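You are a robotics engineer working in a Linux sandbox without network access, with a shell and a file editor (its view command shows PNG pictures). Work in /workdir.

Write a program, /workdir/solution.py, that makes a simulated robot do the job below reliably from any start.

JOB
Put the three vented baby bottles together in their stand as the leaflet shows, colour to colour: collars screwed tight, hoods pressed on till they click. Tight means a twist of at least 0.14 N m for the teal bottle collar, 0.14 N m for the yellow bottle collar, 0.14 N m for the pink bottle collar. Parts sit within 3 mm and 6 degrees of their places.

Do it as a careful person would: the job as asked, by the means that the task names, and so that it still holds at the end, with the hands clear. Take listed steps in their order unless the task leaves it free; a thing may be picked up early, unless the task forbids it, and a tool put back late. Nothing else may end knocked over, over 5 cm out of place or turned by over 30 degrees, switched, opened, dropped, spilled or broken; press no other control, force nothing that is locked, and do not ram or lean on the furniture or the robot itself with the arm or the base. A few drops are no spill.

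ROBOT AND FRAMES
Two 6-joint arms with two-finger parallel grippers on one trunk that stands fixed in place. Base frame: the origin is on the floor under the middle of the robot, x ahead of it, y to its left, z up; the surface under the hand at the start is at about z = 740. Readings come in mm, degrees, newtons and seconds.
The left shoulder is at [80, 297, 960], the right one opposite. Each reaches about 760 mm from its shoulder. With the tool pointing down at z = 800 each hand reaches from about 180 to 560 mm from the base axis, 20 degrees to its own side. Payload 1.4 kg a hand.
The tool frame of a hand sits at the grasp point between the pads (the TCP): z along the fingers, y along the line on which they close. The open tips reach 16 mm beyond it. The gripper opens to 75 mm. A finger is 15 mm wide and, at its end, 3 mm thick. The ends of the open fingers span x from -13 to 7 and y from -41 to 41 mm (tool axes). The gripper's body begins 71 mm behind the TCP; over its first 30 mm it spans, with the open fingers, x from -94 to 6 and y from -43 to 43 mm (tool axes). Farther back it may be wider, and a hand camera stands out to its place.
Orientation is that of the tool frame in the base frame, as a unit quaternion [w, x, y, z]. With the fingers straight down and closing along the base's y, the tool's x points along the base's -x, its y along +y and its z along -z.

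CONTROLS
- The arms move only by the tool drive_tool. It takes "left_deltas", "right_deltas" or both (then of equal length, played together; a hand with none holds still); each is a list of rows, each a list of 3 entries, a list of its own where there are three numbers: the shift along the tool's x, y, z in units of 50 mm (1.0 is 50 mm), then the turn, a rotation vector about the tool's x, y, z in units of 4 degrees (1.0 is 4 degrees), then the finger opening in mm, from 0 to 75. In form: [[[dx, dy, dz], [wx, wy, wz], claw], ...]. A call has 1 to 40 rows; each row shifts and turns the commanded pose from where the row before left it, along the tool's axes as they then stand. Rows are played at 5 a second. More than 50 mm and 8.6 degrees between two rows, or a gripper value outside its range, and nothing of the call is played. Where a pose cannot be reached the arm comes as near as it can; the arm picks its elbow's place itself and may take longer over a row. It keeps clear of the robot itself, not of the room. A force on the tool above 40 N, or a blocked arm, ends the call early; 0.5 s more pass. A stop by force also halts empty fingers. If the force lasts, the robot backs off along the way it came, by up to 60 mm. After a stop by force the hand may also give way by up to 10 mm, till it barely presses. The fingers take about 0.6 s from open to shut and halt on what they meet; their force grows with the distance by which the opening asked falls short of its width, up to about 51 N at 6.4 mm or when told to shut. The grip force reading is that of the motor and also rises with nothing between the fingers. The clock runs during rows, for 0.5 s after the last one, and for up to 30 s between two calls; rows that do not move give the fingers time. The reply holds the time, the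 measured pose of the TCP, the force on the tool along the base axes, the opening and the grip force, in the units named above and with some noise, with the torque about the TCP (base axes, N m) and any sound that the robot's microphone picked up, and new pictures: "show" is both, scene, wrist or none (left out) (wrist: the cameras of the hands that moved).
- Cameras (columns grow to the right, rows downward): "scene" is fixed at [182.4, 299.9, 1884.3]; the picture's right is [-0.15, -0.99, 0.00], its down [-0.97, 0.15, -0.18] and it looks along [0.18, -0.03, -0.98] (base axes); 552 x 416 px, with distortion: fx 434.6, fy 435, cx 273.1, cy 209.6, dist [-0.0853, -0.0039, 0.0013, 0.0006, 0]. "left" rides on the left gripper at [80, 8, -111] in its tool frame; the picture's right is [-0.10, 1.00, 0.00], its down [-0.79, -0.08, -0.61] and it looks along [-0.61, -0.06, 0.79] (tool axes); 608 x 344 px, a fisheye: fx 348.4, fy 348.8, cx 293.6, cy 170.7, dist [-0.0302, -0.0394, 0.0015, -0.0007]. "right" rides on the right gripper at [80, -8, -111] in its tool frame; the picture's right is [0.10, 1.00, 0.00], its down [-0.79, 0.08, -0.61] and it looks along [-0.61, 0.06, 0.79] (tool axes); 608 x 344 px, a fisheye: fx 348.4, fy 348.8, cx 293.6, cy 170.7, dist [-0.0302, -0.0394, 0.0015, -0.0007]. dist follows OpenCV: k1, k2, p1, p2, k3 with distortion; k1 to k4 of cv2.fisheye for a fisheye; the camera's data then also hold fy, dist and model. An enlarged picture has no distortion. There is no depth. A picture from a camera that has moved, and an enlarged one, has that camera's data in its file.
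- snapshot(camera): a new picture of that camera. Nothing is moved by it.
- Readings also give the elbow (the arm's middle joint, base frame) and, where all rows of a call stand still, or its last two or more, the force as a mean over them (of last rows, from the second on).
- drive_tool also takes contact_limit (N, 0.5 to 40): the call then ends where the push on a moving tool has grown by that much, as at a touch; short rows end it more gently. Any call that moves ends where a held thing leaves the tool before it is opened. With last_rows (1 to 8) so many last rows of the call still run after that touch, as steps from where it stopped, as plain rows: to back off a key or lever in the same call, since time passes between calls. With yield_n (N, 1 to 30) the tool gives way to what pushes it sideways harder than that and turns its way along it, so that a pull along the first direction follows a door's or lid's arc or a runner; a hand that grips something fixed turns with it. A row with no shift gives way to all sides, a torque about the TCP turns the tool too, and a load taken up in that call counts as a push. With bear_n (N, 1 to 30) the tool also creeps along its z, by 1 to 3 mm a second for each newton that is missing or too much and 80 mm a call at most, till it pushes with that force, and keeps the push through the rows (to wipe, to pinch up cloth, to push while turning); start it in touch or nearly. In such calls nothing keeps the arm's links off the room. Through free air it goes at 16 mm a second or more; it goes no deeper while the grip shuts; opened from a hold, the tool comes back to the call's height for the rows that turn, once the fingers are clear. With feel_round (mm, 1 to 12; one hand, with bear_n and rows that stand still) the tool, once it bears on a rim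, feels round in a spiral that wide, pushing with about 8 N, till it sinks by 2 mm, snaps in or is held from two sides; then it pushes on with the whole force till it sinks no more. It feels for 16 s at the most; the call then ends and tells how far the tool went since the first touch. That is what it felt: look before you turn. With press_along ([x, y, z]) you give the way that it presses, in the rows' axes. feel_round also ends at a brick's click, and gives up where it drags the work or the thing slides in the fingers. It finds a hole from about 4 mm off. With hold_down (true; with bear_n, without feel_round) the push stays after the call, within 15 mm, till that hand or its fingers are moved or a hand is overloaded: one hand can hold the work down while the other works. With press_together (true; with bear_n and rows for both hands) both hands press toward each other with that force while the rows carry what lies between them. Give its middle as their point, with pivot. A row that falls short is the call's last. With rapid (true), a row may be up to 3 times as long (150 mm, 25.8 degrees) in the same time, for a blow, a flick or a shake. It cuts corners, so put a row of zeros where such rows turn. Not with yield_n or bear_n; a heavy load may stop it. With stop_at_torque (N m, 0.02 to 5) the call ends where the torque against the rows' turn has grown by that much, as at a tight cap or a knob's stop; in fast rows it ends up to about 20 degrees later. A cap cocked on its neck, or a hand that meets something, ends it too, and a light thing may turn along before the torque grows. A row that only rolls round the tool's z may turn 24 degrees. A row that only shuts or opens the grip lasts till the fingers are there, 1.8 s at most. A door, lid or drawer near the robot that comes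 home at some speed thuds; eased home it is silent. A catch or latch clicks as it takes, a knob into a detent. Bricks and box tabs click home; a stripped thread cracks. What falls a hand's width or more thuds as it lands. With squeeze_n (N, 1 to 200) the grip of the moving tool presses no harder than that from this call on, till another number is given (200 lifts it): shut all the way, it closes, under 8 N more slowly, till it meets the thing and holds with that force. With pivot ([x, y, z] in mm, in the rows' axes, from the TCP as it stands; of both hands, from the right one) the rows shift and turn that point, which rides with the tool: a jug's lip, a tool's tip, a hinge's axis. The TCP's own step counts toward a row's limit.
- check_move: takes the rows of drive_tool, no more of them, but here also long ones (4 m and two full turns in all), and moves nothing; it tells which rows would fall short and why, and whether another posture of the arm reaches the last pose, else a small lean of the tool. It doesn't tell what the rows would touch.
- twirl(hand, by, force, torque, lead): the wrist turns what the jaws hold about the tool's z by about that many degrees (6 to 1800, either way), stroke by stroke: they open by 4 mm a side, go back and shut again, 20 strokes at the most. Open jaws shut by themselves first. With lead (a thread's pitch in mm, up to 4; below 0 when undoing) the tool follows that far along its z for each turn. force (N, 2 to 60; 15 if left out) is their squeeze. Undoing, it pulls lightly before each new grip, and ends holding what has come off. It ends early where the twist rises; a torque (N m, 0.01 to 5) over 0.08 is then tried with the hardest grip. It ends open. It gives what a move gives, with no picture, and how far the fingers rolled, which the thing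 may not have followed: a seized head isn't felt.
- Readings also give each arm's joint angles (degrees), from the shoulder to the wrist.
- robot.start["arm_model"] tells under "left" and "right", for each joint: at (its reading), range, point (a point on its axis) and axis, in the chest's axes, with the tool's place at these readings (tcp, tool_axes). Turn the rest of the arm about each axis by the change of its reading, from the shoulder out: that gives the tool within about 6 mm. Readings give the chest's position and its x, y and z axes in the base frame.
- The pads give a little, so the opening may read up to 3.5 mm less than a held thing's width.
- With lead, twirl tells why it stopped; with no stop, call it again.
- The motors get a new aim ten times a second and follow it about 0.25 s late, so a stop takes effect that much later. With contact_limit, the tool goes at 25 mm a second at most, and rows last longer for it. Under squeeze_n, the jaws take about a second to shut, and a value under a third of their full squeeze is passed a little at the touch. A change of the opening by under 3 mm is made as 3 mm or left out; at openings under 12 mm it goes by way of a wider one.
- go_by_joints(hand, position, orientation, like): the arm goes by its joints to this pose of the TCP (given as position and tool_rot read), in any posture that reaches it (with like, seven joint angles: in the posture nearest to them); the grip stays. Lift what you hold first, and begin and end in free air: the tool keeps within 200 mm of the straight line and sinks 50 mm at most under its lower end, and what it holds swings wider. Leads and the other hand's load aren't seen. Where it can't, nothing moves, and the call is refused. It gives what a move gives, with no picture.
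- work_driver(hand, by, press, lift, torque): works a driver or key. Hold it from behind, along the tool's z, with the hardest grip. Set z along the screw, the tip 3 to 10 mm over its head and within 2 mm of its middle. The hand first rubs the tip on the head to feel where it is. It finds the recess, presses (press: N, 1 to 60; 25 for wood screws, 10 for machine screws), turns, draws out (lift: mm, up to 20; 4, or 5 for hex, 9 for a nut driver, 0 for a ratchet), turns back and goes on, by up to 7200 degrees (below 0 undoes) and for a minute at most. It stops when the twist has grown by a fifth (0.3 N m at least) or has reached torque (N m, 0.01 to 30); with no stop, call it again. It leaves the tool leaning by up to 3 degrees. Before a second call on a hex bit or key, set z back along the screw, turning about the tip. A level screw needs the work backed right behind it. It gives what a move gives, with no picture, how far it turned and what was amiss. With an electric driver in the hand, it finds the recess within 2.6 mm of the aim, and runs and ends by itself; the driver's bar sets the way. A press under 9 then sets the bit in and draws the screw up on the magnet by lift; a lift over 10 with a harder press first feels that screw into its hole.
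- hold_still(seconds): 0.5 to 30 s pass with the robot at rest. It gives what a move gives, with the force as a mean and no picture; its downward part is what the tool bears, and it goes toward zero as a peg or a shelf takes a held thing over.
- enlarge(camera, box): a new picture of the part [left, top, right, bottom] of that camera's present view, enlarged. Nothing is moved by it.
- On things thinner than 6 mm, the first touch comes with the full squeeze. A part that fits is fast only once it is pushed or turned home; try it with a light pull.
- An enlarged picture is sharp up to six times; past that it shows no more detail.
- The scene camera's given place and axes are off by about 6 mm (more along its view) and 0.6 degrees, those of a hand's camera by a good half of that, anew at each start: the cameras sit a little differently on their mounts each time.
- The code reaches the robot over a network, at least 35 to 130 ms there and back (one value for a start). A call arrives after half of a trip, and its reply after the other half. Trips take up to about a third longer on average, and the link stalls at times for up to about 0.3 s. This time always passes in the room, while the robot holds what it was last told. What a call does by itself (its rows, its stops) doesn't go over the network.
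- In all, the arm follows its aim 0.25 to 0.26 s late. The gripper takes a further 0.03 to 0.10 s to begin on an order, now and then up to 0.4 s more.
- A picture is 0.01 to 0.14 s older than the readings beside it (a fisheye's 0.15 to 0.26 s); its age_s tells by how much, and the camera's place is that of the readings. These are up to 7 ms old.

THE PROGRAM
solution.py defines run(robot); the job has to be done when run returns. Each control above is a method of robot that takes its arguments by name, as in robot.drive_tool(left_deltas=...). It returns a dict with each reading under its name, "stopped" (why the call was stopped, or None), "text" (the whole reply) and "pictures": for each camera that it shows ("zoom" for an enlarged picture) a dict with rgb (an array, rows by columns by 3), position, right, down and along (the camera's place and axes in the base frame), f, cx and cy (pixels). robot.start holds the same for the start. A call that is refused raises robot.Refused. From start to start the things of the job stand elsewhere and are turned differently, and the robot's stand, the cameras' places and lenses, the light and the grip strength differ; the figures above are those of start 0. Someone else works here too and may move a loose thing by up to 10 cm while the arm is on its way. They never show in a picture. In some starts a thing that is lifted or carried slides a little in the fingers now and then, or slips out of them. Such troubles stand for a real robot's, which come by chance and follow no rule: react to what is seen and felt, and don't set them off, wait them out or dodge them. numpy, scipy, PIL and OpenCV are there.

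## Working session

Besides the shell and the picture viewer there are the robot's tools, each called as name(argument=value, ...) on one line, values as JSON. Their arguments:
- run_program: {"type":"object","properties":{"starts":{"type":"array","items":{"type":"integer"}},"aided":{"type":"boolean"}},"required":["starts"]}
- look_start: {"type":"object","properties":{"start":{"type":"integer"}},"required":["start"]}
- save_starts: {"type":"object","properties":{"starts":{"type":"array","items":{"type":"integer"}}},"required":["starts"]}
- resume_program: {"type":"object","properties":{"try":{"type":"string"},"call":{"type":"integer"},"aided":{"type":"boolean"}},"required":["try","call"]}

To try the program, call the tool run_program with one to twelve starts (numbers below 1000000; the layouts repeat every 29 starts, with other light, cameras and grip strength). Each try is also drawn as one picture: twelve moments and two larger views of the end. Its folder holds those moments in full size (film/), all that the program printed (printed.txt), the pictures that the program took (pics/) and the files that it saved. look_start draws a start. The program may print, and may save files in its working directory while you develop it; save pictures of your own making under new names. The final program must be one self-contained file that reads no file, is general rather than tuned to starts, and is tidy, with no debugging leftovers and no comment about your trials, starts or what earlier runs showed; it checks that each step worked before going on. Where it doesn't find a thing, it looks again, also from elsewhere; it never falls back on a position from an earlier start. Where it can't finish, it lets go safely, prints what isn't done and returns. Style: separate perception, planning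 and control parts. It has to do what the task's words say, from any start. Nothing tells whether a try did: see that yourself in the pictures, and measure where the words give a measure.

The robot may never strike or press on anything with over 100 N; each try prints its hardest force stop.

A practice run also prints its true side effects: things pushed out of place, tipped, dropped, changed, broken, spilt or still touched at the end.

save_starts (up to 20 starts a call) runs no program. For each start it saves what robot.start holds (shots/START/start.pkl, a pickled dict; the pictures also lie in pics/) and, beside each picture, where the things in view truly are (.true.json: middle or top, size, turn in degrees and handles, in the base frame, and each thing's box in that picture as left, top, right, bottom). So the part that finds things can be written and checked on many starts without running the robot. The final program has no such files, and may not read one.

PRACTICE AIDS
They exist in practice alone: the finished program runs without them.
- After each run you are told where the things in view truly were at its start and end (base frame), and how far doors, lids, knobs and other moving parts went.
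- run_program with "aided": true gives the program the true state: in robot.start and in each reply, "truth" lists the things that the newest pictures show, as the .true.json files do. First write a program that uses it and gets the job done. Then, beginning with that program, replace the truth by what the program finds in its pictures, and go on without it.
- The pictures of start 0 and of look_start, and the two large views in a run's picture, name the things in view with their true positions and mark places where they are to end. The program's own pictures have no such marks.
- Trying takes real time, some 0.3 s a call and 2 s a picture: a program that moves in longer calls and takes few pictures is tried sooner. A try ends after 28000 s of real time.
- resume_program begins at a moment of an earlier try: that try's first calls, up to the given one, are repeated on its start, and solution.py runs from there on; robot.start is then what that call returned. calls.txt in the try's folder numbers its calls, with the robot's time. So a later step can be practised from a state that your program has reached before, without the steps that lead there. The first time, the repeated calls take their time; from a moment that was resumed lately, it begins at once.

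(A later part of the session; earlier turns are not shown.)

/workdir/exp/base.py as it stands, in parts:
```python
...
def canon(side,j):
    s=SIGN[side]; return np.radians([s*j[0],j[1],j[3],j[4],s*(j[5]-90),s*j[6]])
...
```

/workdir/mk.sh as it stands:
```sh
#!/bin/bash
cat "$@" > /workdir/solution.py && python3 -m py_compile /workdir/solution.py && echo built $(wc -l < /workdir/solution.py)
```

```bash
cd /workdir && cat > src/a_geometry.py <<'EOF'
import copy
import itertools

import cv2
import numpy as np
from scipy.spatial.transform import Rotation

# ======================================================================================
# Geometry: rotations and the arms' kinematics. Lengths are in mm, angles in radians.
# ======================================================================================

TABLE = 740.0
UP = np.array([0.0, 0.0, 1.0])
DEG = np.pi / 180
SIDES = {"left": -1, "right": 1}
POINTING_DOWN = np.diag([-1.0, 1.0, -1.0])
UPPER_ARM = 264.0
FOREARM = np.array([245.0, 0.0, 60.0])
WRIST_LINK = 74.0
WRIST_TO_TCP = np.array([44.0, 0.0, 166.3])
JOINT_LOW = np.array([-110, -70, 27, -83, -80, -112]) * DEG
JOINT_HIGH = np.array([110, 110, 165, 84, 80, 112]) * DEG


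def rot_x(a):
    c, s = np.cos(a), np.sin(a)
    return np.array([[1, 0, 0], [0, c, -s], [0, s, c]])


def rot_y(a):
    c, s = np.cos(a), np.sin(a)
    return np.array([[c, 0, s], [0, 1, 0], [-s, 0, c]])


def rot_z(a):
    c, s = np.cos(a), np.sin(a)
    return np.array([[c, -s, 0], [s, c, 0], [0, 0, 1]])


def turn(vector):
    """The rotation matrix of a rotation vector."""
    return cv2.Rodrigues(np.array(vector, float))[0]


def turn_of(matrix):
    """The rotation vector of a rotation matrix."""
    return Rotation.from_matrix(matrix).as_rotvec()


def unit(v):
    return v / (np.linalg.norm(v, axis=-1, keepdims=True) + 1e-12)


def swing(a, b):
    """The shortest rotation that takes direction a to direction b."""
    axis = np.cross(a, b)
    return turn(unit(axis) * np.arctan2(np.linalg.norm(axis), np.dot(a, b)))


def angle_between(a, b):
    return np.arctan2(np.linalg.norm(np.cross(a, b)), np.dot(a, b))


def heading(azimuth):
    return np.array([np.cos(azimuth), np.sin(azimuth), 0.0])


def flat_distance(a, b):
    return float(np.hypot(a[0] - b[0], a[1] - b[1]))


def tool_axes(azimuth, lean):
    """The tool with its jaws closing level and its fingers leaning from plumb toward the azimuth."""
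    return rot_z(azimuth) @ rot_y(-lean) @ POINTING_DOWN


def arm_base(side):
    return np.array([60.0, -300.0 * SIDES[side], 960.0])


def skeleton(side, q):
    """Shoulder, elbow, pitch joint, wrist point, TCP and tool axes of the ideal arm."""
    plane = rot_z(q[0])
    shoulder = arm_base(side) + plane[:, 0] * 20
    elbow = shoulder + plane @ rot_y(q[1])[:, 2] * UPPER_ARM
    pitch_joint = elbow + plane @ rot_y(q[1] + q[2] - np.pi / 2) @ FOREARM
    link = plane @ rot_y(q[1] + q[2] + q[3] - np.pi)
    wrist = pitch_joint - link[:, 2] * WRIST_LINK
    axes = link @ rot_x(-q[4]) @ rot_z(-q[5]) @ POINTING_DOWN
    return shoulder, elbow, pitch_joint, wrist, wrist + axes @ WRIST_TO_TCP, axes


def forward(side, q):
    return skeleton(side, q)[4:]


def inverse(side, tcp, axes):
    """Joint angles of the ideal arm with its elbow up, or None beyond its reach."""
    wrist = tcp - axes @ WRIST_TO_TCP - arm_base(side)
    azimuth = np.arctan2(wrist[1], wrist[0])
    plane = rot_z(azimuth)
    hand = plane.T @ axes @ POINTING_DOWN
    pitch = np.arctan2(hand[0, 2], hand[2, 2])
    sway = np.arcsin(np.clip(hand[1, 2], -1, 1))
    rolled = rot_x(sway) @ rot_y(-pitch) @ hand
    joint = plane.T @ wrist + rot_y(pitch)[:, 2] * WRIST_LINK - [20, 0, 0]
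    span = np.hypot(joint[0], joint[2])
    cosine = (UPPER_ARM ** 2 + span ** 2 - FOREARM @ FOREARM) / (2 * UPPER_ARM * span)
    if abs(cosine) > 1:
        return None
    shoulder = np.arctan2(joint[0], joint[2]) - np.arccos(cosine)
    forearm = joint - rot_y(shoulder)[:, 2] * UPPER_ARM
    elbow = np.arctan2(-forearm[2], forearm[0]) + np.arctan2(FOREARM[2], FOREARM[0]) + np.pi / 2 - shoulder
    return np.array([azimuth, shoulder, elbow, pitch + np.pi - shoulder - elbow, sway,
                     -np.arctan2(rolled[1, 0], rolled[0, 0])])


def jacobian(side, q, point=None):
    """How a point riding with the tool (rows 0-2) and the tool's turn (rows 3-5) follow the joints."""
    shoulder, elbow, pitch_joint, wrist, tcp, axes = skeleton(side, q)
    across = rot_z(q[0])[:, 1]
    sway_axis = -(rot_z(q[0]) @ rot_y(q[1] + q[2] + q[3] - np.pi))[:, 0]
    joint_axes = np.array([UP, across, across, across, sway_axis, axes[:, 2]])
    pivots = np.array([arm_base(side), shoulder, elbow, pitch_joint, wrist, wrist])
    return np.vstack([np.cross(joint_axes, (tcp if point is None else point) - pivots).T, joint_axes.T])


def weight_torques(side, q):
    """Roughly the torque (N m) with which the arm's own weight loads each joint."""
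    shoulder, elbow, pitch_joint, wrist, _, axes = skeleton(side, q)
    masses = np.array([1.5, 1.0, 0.45, 1.1])
    centres = np.array([(shoulder + elbow) / 2, (elbow + pitch_joint) / 2, wrist, wrist + 70 * axes[:, 2]])
    out, across = rot_z(q[0])[:, 0], rot_z(q[0])[:, 1]
    torques = np.zeros(6)
    for k, pivot in enumerate((shoulder, elbow, pitch_joint)):
        torques[k + 1] = masses[k:] @ ((centres[k:] - pivot) @ out)
    torques[4] = masses[3] * ((centres[3] - wrist) @ across) * -np.cos(q[1] + q[2] + q[3] - np.pi) * -1
    return torques * 9.81e-3


class ArmModel:
    """Where an arm and its camera truly are for given motor readings.

    The errors: 6 joint offsets, 4 flexes under weight, 6 plays, the base's shift (3) and tilt (2),
    and the camera mount's shift (3) and turn (3).
    """

    OFFSET, FLEX, PLAY = slice(0, 6), slice(6, 10), slice(10, 16)
    SHIFT, TILT, MOUNT = slice(16, 19), slice(19, 21), slice(21, 27)
    EXPECTED = np.r_[np.zeros(6), np.array([0, 0, 0.25, 1.4]) * DEG,
                     np.array([0.11, 0.08, 0.02, 0.04, 0.18, 0.07]) * DEG, 0, 0, 0, 0, -0.4 * DEG, np.zeros(6)]
    SPREAD = np.r_[np.array([1.5, 1.5, 1.5, 3, 3, 3, 0.06, 0.1, 0.4, 0.8]) * DEG, np.full(6, 0.06 * DEG),
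                   12, 12, 5, 0.7 * DEG, 0.7 * DEG, 4, 3, 4, np.full(3, 0.4 * DEG)]

    def __init__(self, side, errors=None):
        self.side = side
        self.errors = self.EXPECTED.copy() if errors is None else errors
        s = SIDES[side]
        u, _, v = np.linalg.svd(np.array([[0.098 * s, 0.995, 0], [-0.787, 0.078 * s, -0.612],
                                          [-0.609, 0.06 * s, 0.791]]).T)
        self.nominal_mount = np.array([80.5, -8.0 * s, -111.0]), u @ v

    def bend(self, q, way):
        e = self.errors
        return e[self.OFFSET] + np.r_[0, e[self.FLEX], 0] * weight_torques(self.side, q) - e[self.PLAY] * way

    def mount(self):
        e = self.errors[self.MOUNT]
        return self.nominal_mount[0] + e[:3], turn(e[3:]) @ self.nominal_mount[1]

    def tool(self, q, way=0):
        tcp, axes = forward(self.side, q + self.bend(q, way))
        base, tilt = arm_base(self.side), turn(np.r_[self.errors[self.TILT], 0])
        return base + self.errors[self.SHIFT] + tilt @ (tcp - base), tilt @ axes

    def camera(self, q, way=0):
        (tcp, axes), (place, view) = self.tool(q, way), self.mount()
        return tcp + axes @ place, axes @ view

    def joints(self, tcp, axes, way=0):
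        """The readings at which the tool truly has this pose, or None where it cannot."""
        base, tilt = arm_base(self.side), turn(np.r_[self.errors[self.TILT], 0])
        q = inverse(self.side, base + tilt.T @ (tcp - base - self.errors[self.SHIFT]), tilt.T @ axes)
        if q is None:
            return None
        q = q - self.bend(q - self.errors[self.OFFSET], way)
        return q if (q > JOINT_LOW).all() and (q < JOINT_HIGH).all() else None

EOF
sed -i 's/ \* -np.cos(q\[1\] + q\[2\] + q\[3\] - np.pi) \* -1/ * np.cos(q[1] + q[2] + q[3] - np.pi)/' src/a_geometry.py
cat > tmp/kin2.py <<'EOF'
import sys,pickle; sys.path.insert(0,'src'); sys.path.insert(0,'exp')
from a_geometry import *
import base as b
from scipy.optimize import least_squares
np.set_printoptions(precision=2,suppress=True,linewidth=170)
D,fm=pickle.load(open('tmp/cal0q.pkl','rb')); out={}
MT={'left':[4.18,-0.44,-2.02],'right':[5.03,-0.73,-6.19]}
sc=np.r_[np.full(16,1/DEG),1,1,1,1/DEG,1/DEG,1,1,1,np.full(3,1/DEG)]
for side in SIDES:
    d=[x for x in D if x['side']==side]; Q=[(inverse(side,x['p'],x['R'])+b.canon(side,x['q']))/2 for x in d]
    W=[np.sign(inverse(side,x['cp'],x['cR'])-q) for x,q in zip(d,Q)]
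    def res(z):
        m=ArmModel(side,ArmModel.EXPECTED+z*ArmModel.SPREAD); o=[]
        for q,w,dd in zip(Q,W,d):
            c,C=m.camera(q,w); dr=turn_of(dd['cam'][1]@C.T); o.append(np.r_[(dd['cam'][0]-c+np.cross(dr,C[:,2]*280))/.5,dr/DEG/.12])
        return np.r_[np.ravel(o),z,(m.errors[21:24]-MT[side])/.4]
    f=least_squares(res,np.zeros(27),loss='soft_l1'); e=ArmModel.EXPECTED+f.x*ArmModel.SPREAD; out[side]=e
    print(side,f.cost,np.median(np.abs(f.fun[:6*len(d)].reshape(-1,6)),0)*1.48); print(e*sc)
pickle.dump(out,open('tmp/err0.pkl','wb'))
q=np.array([.3,.4,1.2,.9,.5,-.7]); m=ArmModel('right',out['right']); print(m.joints(*m.tool(q))-q, weight_torques('right',q), -jacobian('right',q,skeleton('right',q)[3]+70*skeleton('right',q)[5][:,2])[2]*1.1*9.81e-3)
EOF
python3 tmp/kin2.py
```

```text
left 57.73836148406859 [0.88 1.64 0.63 0.52 0.9  0.97]
[-0.58  0.45  0.25 -0.91 -1.98  1.43  0.03  0.    0.3   1.08  0.12  0.07  0.04  0.04  0.17  0.05 -3.3  -3.11  1.1  -0.08 -0.88  3.5  -0.29 -2.06 -0.33 -0.7  -0.52]
right 107.46317178610434 [1.32 1.64 0.89 0.89 0.96 0.98]
[ 0.52 -0.18  0.67  3.64  1.99 -0.97  0.05 -0.    0.25  1.37  0.1   0.11  0.01  0.02  0.17  0.09 18.21  3.55 -3.04 -0.05 -0.74  4.72 -0.56 -6.12 -0.01 -0.11 -0.52]
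[ 0. -0. -0.  0. -0.  0.] [ 0.    9.36  6.03  1.07 -0.29  0.  ] [-0.    4.65  3.54  0.87 -0.29  0.  ]
```

```bash
cd /workdir && cat > src/d_control.py <<'EOF'

# ======================================================================================
# Control: one soft arm with friction in its joints.
# ======================================================================================

class Arm:
    """Drives one arm in joint space. Each joint's aim leads the joint by what its friction takes."""

    STIFFNESS = np.array([80.0, 80.0, 80.0, 10.0, 10.0, 10.0])
    FRICTION = np.array([0.3, 0.6, 0.7, 0.95, 0.9, 0.95]) * DEG
    FRICTION_BY_LOAD = np.array([0, 0.095, 0.08, 0.1, 0, 0]) * DEG
    SAG = np.array([0, 0, -0.45, 0.25, 0, 0]) * DEG
    LEAST_STEP = np.array([0.03, 0.03, 0.03, 0.06, 0.08, 0.15]) * DEG

    def __init__(self, robot, side):
        self.robot, self.side = robot, side
        self.model = ArmModel(side)
        self.read(robot.start)
        self.aim = forward(side, self.q)
        self.way = np.zeros(6)
        self.learnt = np.zeros((3, 6))
        self.claw = self.gap

    def read(self, reply):
        side, s = self.side, SIDES[self.side]
        j = reply[side + "_joint angles"]
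        q = np.array([s * j[0], j[1], j[3], j[4], s * (j[5] - 90), s * j[6]]) * DEG
        shifts = jacobian(side, q)[:3]
        missing = np.array(reply[side + "_position"]) - forward(side, q)[0]
        self.q = q + shifts.T @ np.linalg.solve(shifts @ shifts.T + np.eye(3) * (0.2 / (0.03 * DEG)) ** 2, missing)
        self.gap = reply[side + "_finger_gap"]
        self.grip_force = reply[side + "_finger_force"]
        self.force = np.array(reply[side + "_wrist_force"])
        self.moment = np.array(reply[side + "_moment"])
        self.text = reply["text"]

    def pose(self):
        return self.model.tool(self.q, self.way)

    def aimed_joints(self):
        return inverse(self.side, *self.aim)

    def lead(self, q, way):
        friction = self.FRICTION + self.FRICTION_BY_LOAD * np.abs(weight_torques(self.side, q))
        return self.SAG + way * friction + self.learnt[way.astype(int), np.arange(6)]

    def play(self, aims, claws=None, **options):
        """Sends joint aims, one to a row, and returns why the robot stopped early, if it did."""
        rows, poses = [], []
        tcp, axes = self.aim
        for q, claw in zip(aims, claws or [self.claw] * len(aims)):
            goal, goal_axes = forward(self.side, q)
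            shift, spin = goal - tcp, turn_of(axes.T @ goal_axes)
            parts = int(max(np.linalg.norm(shift) / 49, np.linalg.norm(spin) / (8.5 * DEG))) + 1
            for _ in range(parts):
                rows.append([(axes.T @ shift / parts / 50).tolist(), (spin / parts / (4 * DEG)).tolist(), float(claw)])
                tcp, axes = tcp + shift / parts, axes @ turn(spin / parts)
                poses.append((tcp, axes))
        for first in range(0, len(rows), 40):
            last = min(first + 40, len(rows)) - 1
            reply = self.robot.drive_tool(**{self.side + "_deltas": rows[first:last + 1]}, **options)
            self.aim, self.claw = poses[last], rows[last][2]
            self.read(reply)
            if reply["stopped"]:
                return reply["stopped"]
        return None

    def follow(self, path, claw=None, rest=2, load=None, learn=True):
        """Takes the joints along a path. load: for each point, joint torques to exert on top."""
        aims, before, lead = [], self.q, self.aimed_joints() - self.q
        moved = np.zeros(6, bool)
        for k, q in enumerate(path):
            going = np.abs(q - before) > self.LEAST_STEP
            self.way = np.where(going, np.sign(q - before), self.way)
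            moved |= going
            before = np.where(going, q, before)
            lead = np.where(moved, self.lead(q, self.way), lead)
            aims.append(before + lead + (0 if load is None else load[k] / self.STIFFNESS))
        aims += aims[-1:] * rest
        stopped = self.play(aims, None if claw is None else [claw] * len(aims))
        if learn and not stopped:
            short = np.clip(before - self.q, -0.7 * DEG, 0.7 * DEG)
            self.learnt[self.way.astype(int), np.arange(6)] += short * moved
        return stopped

    def line(self, tcp, axes, step=10.0):
        """A joint path along a straight line from the present pose."""
        start, start_axes = self.pose()
        spin = turn_of(axes @ start_axes.T)
        count = int(max(np.linalg.norm(tcp - start) / step, np.linalg.norm(spin) / (6 * DEG))) + 1
        goal = self.model.joints(tcp, axes, self.way)
        if goal is None:
            return None
        way = np.where(np.abs(goal - self.q) > 0.25 * DEG, np.sign(goal - self.q), self.way)
        path = [self.model.joints(start + (tcp - start) * t, turn(spin * t) @ start_axes, way)
                for t in np.arange(1, count + 1) / count]
        return None if any(q is None for q in path) else path

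    def sweep(self, goal):
        """A smooth joint path from the present angles to the goal."""
        ends = [forward(self.side, self.q + (goal - self.q) * t) for t in np.linspace(0, 1, 7)]
        length = sum(max(np.linalg.norm(a[0] - b[0]) / 34, np.linalg.norm(turn_of(a[1].T @ b[1])) / (6 * DEG))
                     for a, b in zip(ends, ends[1:]))
        count = int(length) + 2
        speed = np.minimum(np.minimum(np.arange(count) + 1, count - np.arange(count)), 3)
        return [self.q + (goal - self.q) * t for t in np.cumsum(speed) / speed.sum()]

    def grip(self, opening, rows=1, **options):
        return self.play([self.aimed_joints()] * rows, [opening] * rows, **options)

EOF
cat > exp/dev.py <<'EOF'

import pickle, time, re
np.set_printoptions(precision=2,suppress=True,linewidth=200)
class Logged:
    def __init__(s,robot): s.r=robot; s.start=robot.start; s.Refused=robot.Refused; s.truth=robot.start.get('truth'); s.n=0; s.clock=0
    def __getattr__(s,name):
        f=getattr(s.r,name)
        def g(**kw):
            r=f(**kw); s.n+=1; s.last=r; s.clock=r.get('clock',s.clock)
            if 'truth' in r: s.truth=r['truth']
            extra=[l for l in r['text'].split('\n') if not re.match(r'(clock|left_|right_|chest|taken|left joints|right joints|[\d.]+ times)',l)]
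            if extra or r['stopped']: print('   [%d %s]'%(s.n,name),r['stopped'],extra)
            return r
        return g
def show(A,tag=''):
    p,R=A.pose(); print(tag,'#%d'%A.robot.n,'p',p,'z',R[:,2]/DEG*[1,1,0],'lead',(A.aimed_joints()-A.q)/DEG,'F',A.force,'M',A.moment,'gap',A.gap,A.grip_force)
def save(name,obj): pickle.dump(obj,open(name,'wb'))
EOF
cat > exp/e4.py <<'EOF'
def run(robot):
    robot=Logged(robot); rng=np.random.default_rng(0); log=[]
    E=pickle.load(open('/workdir/tmp/err0.pkl','rb'))
    for side in SIDES:
        A=Arm(robot,side); A.model.errors=E[side]; s=SIDES[side]
        for i in range(14):
            while True:
                r=rng.uniform(220,680); a=rng.uniform(-20,10)*DEG*s; lean=rng.uniform(0,50)*DEG
                p=arm_base(side)*[1,1,0]+heading(a)*r+[0,0,rng.uniform(900,960)]; R=tool_axes(a+rng.uniform(-40,40)*DEG,lean)
                q=A.model.joints(p,R)
                if q is not None and p[0]<600 and A.model.joints(p+[0,0,30],R) is not None: break
            def rec(tag,goal):
                log.append(dict(side=side,tag=tag,q=A.q.copy(),aim=A.aimed_joints(),way=A.way.copy(),F=A.force,M=A.moment,err=A.pose()[0]-goal))
            A.follow(A.sweep(A.model.joints(p+[0,0,30],R))); rec('far',p+[0,0,30])
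            for tag,dz in (('d1',20),('d2',10),('d3',0),('fix',0),('up',20)):
                A.follow(A.line(p+[0,0,dz],R,5)); rec(tag,p+[0,0,dz])
        A.follow(A.sweep(np.array([-40*s,-20,125,60,0,0])*DEG))
    save('fric.pkl',log)
    for tag in ('far','d1','d2','d3','fix','up'):
        e=np.array([l['err'] for l in log if l['tag']==tag]); print(tag,'rms',np.sqrt((e**2).mean(0)),'max',np.abs(e).max(0))
EOF
./mk.sh src/a_geometry.py src/d_control.py exp/dev.py exp/e4.py
```

```text
built 335
```

run_program(starts=[0,3], aided=true)

```text
start 0: the program ran to its end; ended at 290 s after 170 calls; force stops 0; side effects: none; picture: runs/007_start0/film.png
truly, at the start (base frame, mm): bottle stand middle [444.0, 245.0, 756.0], turned 85.0 degrees; teal vented bottle middle [423.0, 639.0, 794.0], turned 60.0 degrees; vent tube middle [626.0, 656.0, 783.0], turned 173.0 degrees; latex teat middle [300.0, 27.0, 760.0], turned 37.0 degrees; yellow vented bottle middle [299.0, 465.0, 794.0], turned 74.0 degrees; vent tube middle [582.0, 455.0, 783.0], turned 102.0 degrees; latex teat middle [329.0, 170.0, 760.0], turned -167.0 degrees; pink vented bottle middle [424.0, 497.0, 794.0], turned -78.0 degrees; vent tube middle [335.0, 330.0, 783.0], turned -121.0 degrees; latex teat middle [255.0, 128.0, 760.0], turned 61.0 degrees; teal bottle collar middle [252.0, -136.0, 750.0], turned -161.0 degrees; teal teat hood middle [594.0, 290.0, 762.0], turned -146.0 degrees; yellow bottle collar middle [385.0, 6.0, 750.0], turned -10.0 degrees; yellow teat hood middle [650.0, 23.0, 762.0], turned 76.0 degrees; pink bottle collar middle [436.0, -94.0, 750.0], turned -128.0 degrees; pink teat hood middle [570.0, 56.0, 762.0], turned -10.0 degrees
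truly, at the end (base frame, mm): bottle stand middle [444.0, 245.0, 756.0], turned 85.0 degrees; teal vented bottle middle [423.0, 639.0, 794.0], turned 60.0 degrees; vent tube middle [626.0, 656.0, 783.0], turned 173.0 degrees; latex teat middle [300.0, 27.0, 760.0], turned 37.0 degrees; yellow vented bottle middle [299.0, 465.0, 794.0], turned 74.0 degrees; vent tube middle [582.0, 455.0, 783.0], turned 102.0 degrees; latex teat middle [329.0, 170.0, 760.0], turned -167.0 degrees; pink vented bottle middle [424.0, 497.0, 794.0], turned -78.0 degrees; vent tube middle [335.0, 330.0, 783.0], turned -121.0 degrees; latex teat middle [255.0, 128.0, 760.0], turned 61.0 degrees; teal bottle collar middle [252.0, -136.0, 750.0], turned -161.0 degrees; teal teat hood middle [594.0, 290.0, 762.0], turned -146.0 degrees; yellow bottle collar middle [385.0, 6.0, 750.0], turned -10.0 degrees; yellow teat hood middle [650.0, 23.0, 762.0], turned 76.0 degrees; pink bottle collar middle [436.0, -94.0, 750.0], turned -128.0 degrees; pink teat hood middle [570.0, 56.0, 762.0], turned -10.0 degrees
far rms [1.27 2.33 2.18] max [3.11 5.25 3.84]
d1 rms [1.23 0.78 1.56] max [2.51 1.89 4.22]
d2 rms [0.61 0.8  1.3 ] max [1.63 2.02 4.11]
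d3 rms [0.63 0.77 1.28] max [1.5  2.38 3.51]
fix rms [1.21 0.75 1.74] max [3.79 1.87 4.5 ]
up rms [1.19 0.64 1.76] max [3.52 1.47 3.59]

start 3: the program ran to its end; ended at 299 s after 170 calls; force stops 0; side effects: none; picture: runs/007_start3/film.png
truly, at the start (base frame, mm): bottle stand middle [526.0, 250.0, 756.0], turned 7.0 degrees; teal vented bottle middle [405.0, 580.0, 794.0], turned 39.0 degrees; vent tube middle [664.0, 530.0, 783.0], turned 73.0 degrees; latex teat middle [299.0, 253.0, 760.0], turned -137.0 degrees; yellow vented bottle middle [371.0, 368.0, 794.0], turned -172.0 degrees; vent tube middle [347.0, 499.0, 783.0], turned 93.0 degrees; latex teat middle [397.0, -17.0, 760.0], turned -46.0 degrees; pink vented bottle middle [441.0, 490.0, 794.0], turned -77.0 degrees; vent tube middle [620.0, 595.0, 783.0], turned -148.0 degrees; latex teat middle [467.0, 105.0, 760.0], turned 67.0 degrees; teal bottle collar middle [677.0, -173.0, 750.0], turned 3.0 degrees; teal teat hood middle [591.0, 21.0, 762.0], turned 137.0 degrees; yellow bottle collar middle [377.0, 89.0, 750.0], turned 53.0 degrees; yellow teat hood middle [594.0, -224.0, 762.0], turned 42.0 degrees; pink bottle collar middle [654.0, 126.0, 750.0], turned -163.0 degrees; pink teat hood middle [488.0, -187.0, 762.0], turned 136.0 degrees
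truly, at the end (base frame, mm): bottle stand middle [526.0, 250.0, 756.0], turned 7.0 degrees; teal vented bottle middle [405.0, 580.0, 794.0], turned 39.0 degrees; vent tube middle [664.0, 530.0, 783.0], turned 73.0 degrees; latex teat middle [299.0, 253.0, 760.0], turned -137.0 degrees; yellow vented bottle middle [371.0, 368.0, 794.0], turned -172.0 degrees; vent tube middle [347.0, 499.0, 783.0], turned 93.0 degrees; latex teat middle [397.0, -17.0, 760.0], turned -46.0 degrees; pink vented bottle middle [441.0, 490.0, 794.0], turned -77.0 degrees; vent tube middle [620.0, 595.0, 783.0], turned -148.0 degrees; latex teat middle [467.0, 105.0, 760.0], turned 67.0 degrees; teal bottle collar middle [677.0, -173.0, 750.0], turned 3.0 degrees; teal teat hood middle [591.0, 21.0, 762.0], turned 137.0 degrees; yellow bottle collar middle [377.0, 89.0, 750.0], turned 53.0 degrees; yellow teat hood middle [594.0, -224.0, 762.0], turned 42.0 degrees; pink bottle collar middle [654.0, 126.0, 750.0], turned -163.0 degrees; pink teat hood middle [488.0, -187.0, 762.0], turned 136.0 degrees
far rms [0.86 2.21 1.36] max [2.01 5.06 3.44]
d1 rms [1.18 0.53 2.17] max [2.91 1.18 7.11]
d2 rms [0.66 0.83 0.99] max [1.73 1.57 2.66]
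d3 rms [0.52 0.62 0.91] max [1.02 1.26 2.56]
fix rms [0.92 0.51 1.36] max [2.56 1.13 3.12]
up rms [0.97 0.63 1.86] max [2.87 1.7  5.62]
```

```bash
cd /workdir && cat > tmp/fr.py <<'EOF'
import sys,pickle; sys.path.insert(0,'src')
from a_geometry import *
np.set_printoptions(precision=2,suppress=True,linewidth=170)
for st in (0,3):
  L=pickle.load(open(f'runs/007_start{st}/fric.pkl','rb'))
  if st==0:
    for a,b in list(zip(L,L[1:]))[11:29]: print(b['tag'].ljust(3),'dq',(b['q']-a['q'])/DEG,'lead',(b['aim']-b['q'])/DEG,b['way'].astype(int),'err',b['err'])
  for side in SIDES:
    l=[x for x in L if x['side']==side]; s=''
    for j in range(6):
        rows=[(b['way'][j],abs(weight_torques(side,b['q'])[j]),(b['aim']-b['q'])[j]/DEG) for a,b in zip(l,l[1:]) if (b['q']-a['q'])[j]*b['way'][j]>.3*DEG]
        w,g,y=np.array(rows).T; A=np.column_stack([w*0+1,w,w*g,g]) if j in(1,2,3) else np.column_stack([w*0+1,w])
        c=np.linalg.lstsq(A,y,rcond=None)[0]; s+=f' j{j+1}{c}±{np.std(y-A@c):.2f}'
    print(st,side,s)
EOF
python3 tmp/fr.py
```

```text
far dq [-26.52  26.42 -14.28 -28.19  -4.39  -0.4 ] lead [-0.34  0.78 -1.21 -1.47 -0.76 -0.88] [-1  1 -1 -1 -1 -1] err [1.52 2.72 3.39]
d1  dq [-0.61  0.85  2.64 -2.53 -0.3  -0.1 ] lead [-0.24  0.87  0.74 -1.13 -0.62 -0.97] [-1  1  1 -1 -1 -1] err [-2.03  0.02 -3.08]
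d2  dq [ 0.24  0.72  0.64 -1.68 -0.02 -0.1 ] lead [ 0.24  0.95  1.13 -1.53 -0.6  -0.87] [ 1  1  1 -1 -1 -1] err [ 0.46 -0.62  2.17]
d3  dq [ 0.08  0.82  2.01 -2.9   0.01 -0.  ] lead [ 0.26  1.02  1.15 -1.48 -0.61 -0.87] [ 1  1  1 -1 -1 -1] err [ 0.27 -0.04  0.7 ]
fix dq [-0.   -0.    0.09 -0.11  0.   -0.  ] lead [ 0.26  1.08  1.06 -1.37 -0.61 -0.87] [ 1  1  1 -1 -1 -1] err [ 0.19 -0.02  0.39]
up  dq [ 0.01 -1.01 -3.51  5.09 -0.   -0.3 ] lead [ 0.25 -1.33 -1.18  1.03 -0.61 -0.57] [ 1 -1 -1  1 -1 -1] err [ 0.15 -0.19 -3.59]
far dq [22.11 -6.11 -3.38 13.52 22.   21.4 ] lead [ 0.28 -1.26 -1.16  1.13  0.95  1.  ] [ 1 -1 -1  1  1  1] err [ 0.52 -0.03 -0.24]
d1  dq [ 0.08  0.61  2.31 -2.4   0.11  0.2 ] lead [ 0.34  0.8   0.92 -1.34  1.17  1.05] [ 1  1  1 -1  1  1] err [-0.57  0.09 -2.62]
d2  dq [ 0.19  0.37  1.15 -1.82  0.61  0.4 ] lead [ 0.22  0.68  1.45 -1.77  0.79  0.65] [ 1  1  1 -1  1  1] err [0.9  0.1  1.91]
d3  dq [-0.28  0.32  2.73 -3.29 -0.61 -0.6 ] lead [-0.07  0.77  1.13 -1.32 -0.73 -0.81] [-1  1  1 -1 -1 -1] err [ 0.02  0.05 -0.49]
fix dq [-0.    0.01 -0.08  0.21  0.    0.2 ] lead [-0.14  0.86 -1.48  1.46 -0.84  1.01] [-1  1 -1  1 -1  1] err [-0.41  0.01 -0.84]
up  dq [-0.   -1.01 -4.45  5.57  0.    0.1 ] lead [-0.21 -1.29 -1.16  1.   -0.94  0.91] [-1 -1 -1  1 -1  1] err [-0.26  0.18  0.96]
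far dq [  1.91  38.58 -46.38  21.82  -5.8   -2.7 ] lead [ 0.53  1.09 -1.15  1.11 -0.97 -0.71] [ 1  1 -1  1 -1 -1] err [ 1.28 -4.11 -1.58]
d1  dq [ 0.7  -0.19  2.18 -1.82 -0.2   0.  ] lead [ 0.26 -1.64  1.05 -1.57 -0.96 -0.71] [ 1 -1  1 -1 -1 -1] err [-1.81  1.89 -0.97]
d2  dq [-0.6   0.1   2.23 -2.87 -0.4  -0.1 ] lead [-0.11  1.17  0.72 -1.15 -0.56 -0.61] [-1  1  1 -1 -1 -1] err [0.23 0.3  0.39]
d3  dq [ 0.28  0.23  1.22 -1.39  0.81  0.2 ] lead [ 0.08  1.45  0.99 -1.46  0.74  0.97] [ 1  1  1 -1  1  1] err [ 0.34 -0.63  3.51]
fix dq [ 0.    0.09  0.48 -0.51 -0.    0.  ] lead [ 0.14  1.65  0.79 -1.26  0.74  0.97] [ 1  1  1 -1  1  1] err [ 0.08 -0.67  0.74]
up  dq [-0.03 -0.11 -4.2   4.7   0.01 -0.  ] lead [ 0.2  -1.98 -1.02  0.99  0.73  0.97] [ 1 -1 -1  1  1  1] err [ 0.09 -0.85 -2.15]
0 left  j1[0.02 0.33]±0.19 j2[-0.1   0.23  0.15 -0.01]±0.19 j3[-0.26  1.48 -0.05  0.01]±0.26 j4[-0.11  1.23  0.08 -0.02]±0.23 j5[0.01 0.88]±0.19 j6[-0.    0.92]±0.16
0 right  j1[-0.03  0.43]±0.18 j2[-0.32  0.48  0.13 -0.01]±0.20 j3[ 0.33  0.6   0.07 -0.04]±0.28 j4[-0.22  0.9   0.15  0.06]±0.24 j5[-0.02  0.9 ]±0.18 j6[-0.03  0.87]±0.12
3 left  j1[-0.07  0.28]±0.17 j2[-0.06  0.45  0.13 -0.02]±0.14 j3[-1.08 -0.19  0.22  0.12]±0.26 j4[ 0.16  1.23  0.28 -0.06]±0.25 j5[0.09 0.95]±0.17 j6[0.02 0.73]±0.21
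3 right  j1[-0.05  0.34]±0.12 j2[-0.16  0.59  0.12 -0.02]±0.13 j3[-0.84  1.    0.03  0.11]±0.19 j4[ 0.26  1.29  0.15 -0.19]±0.22 j5[-0.09  1.19]±0.19 j6[-0.01  0.78]±0.12
```

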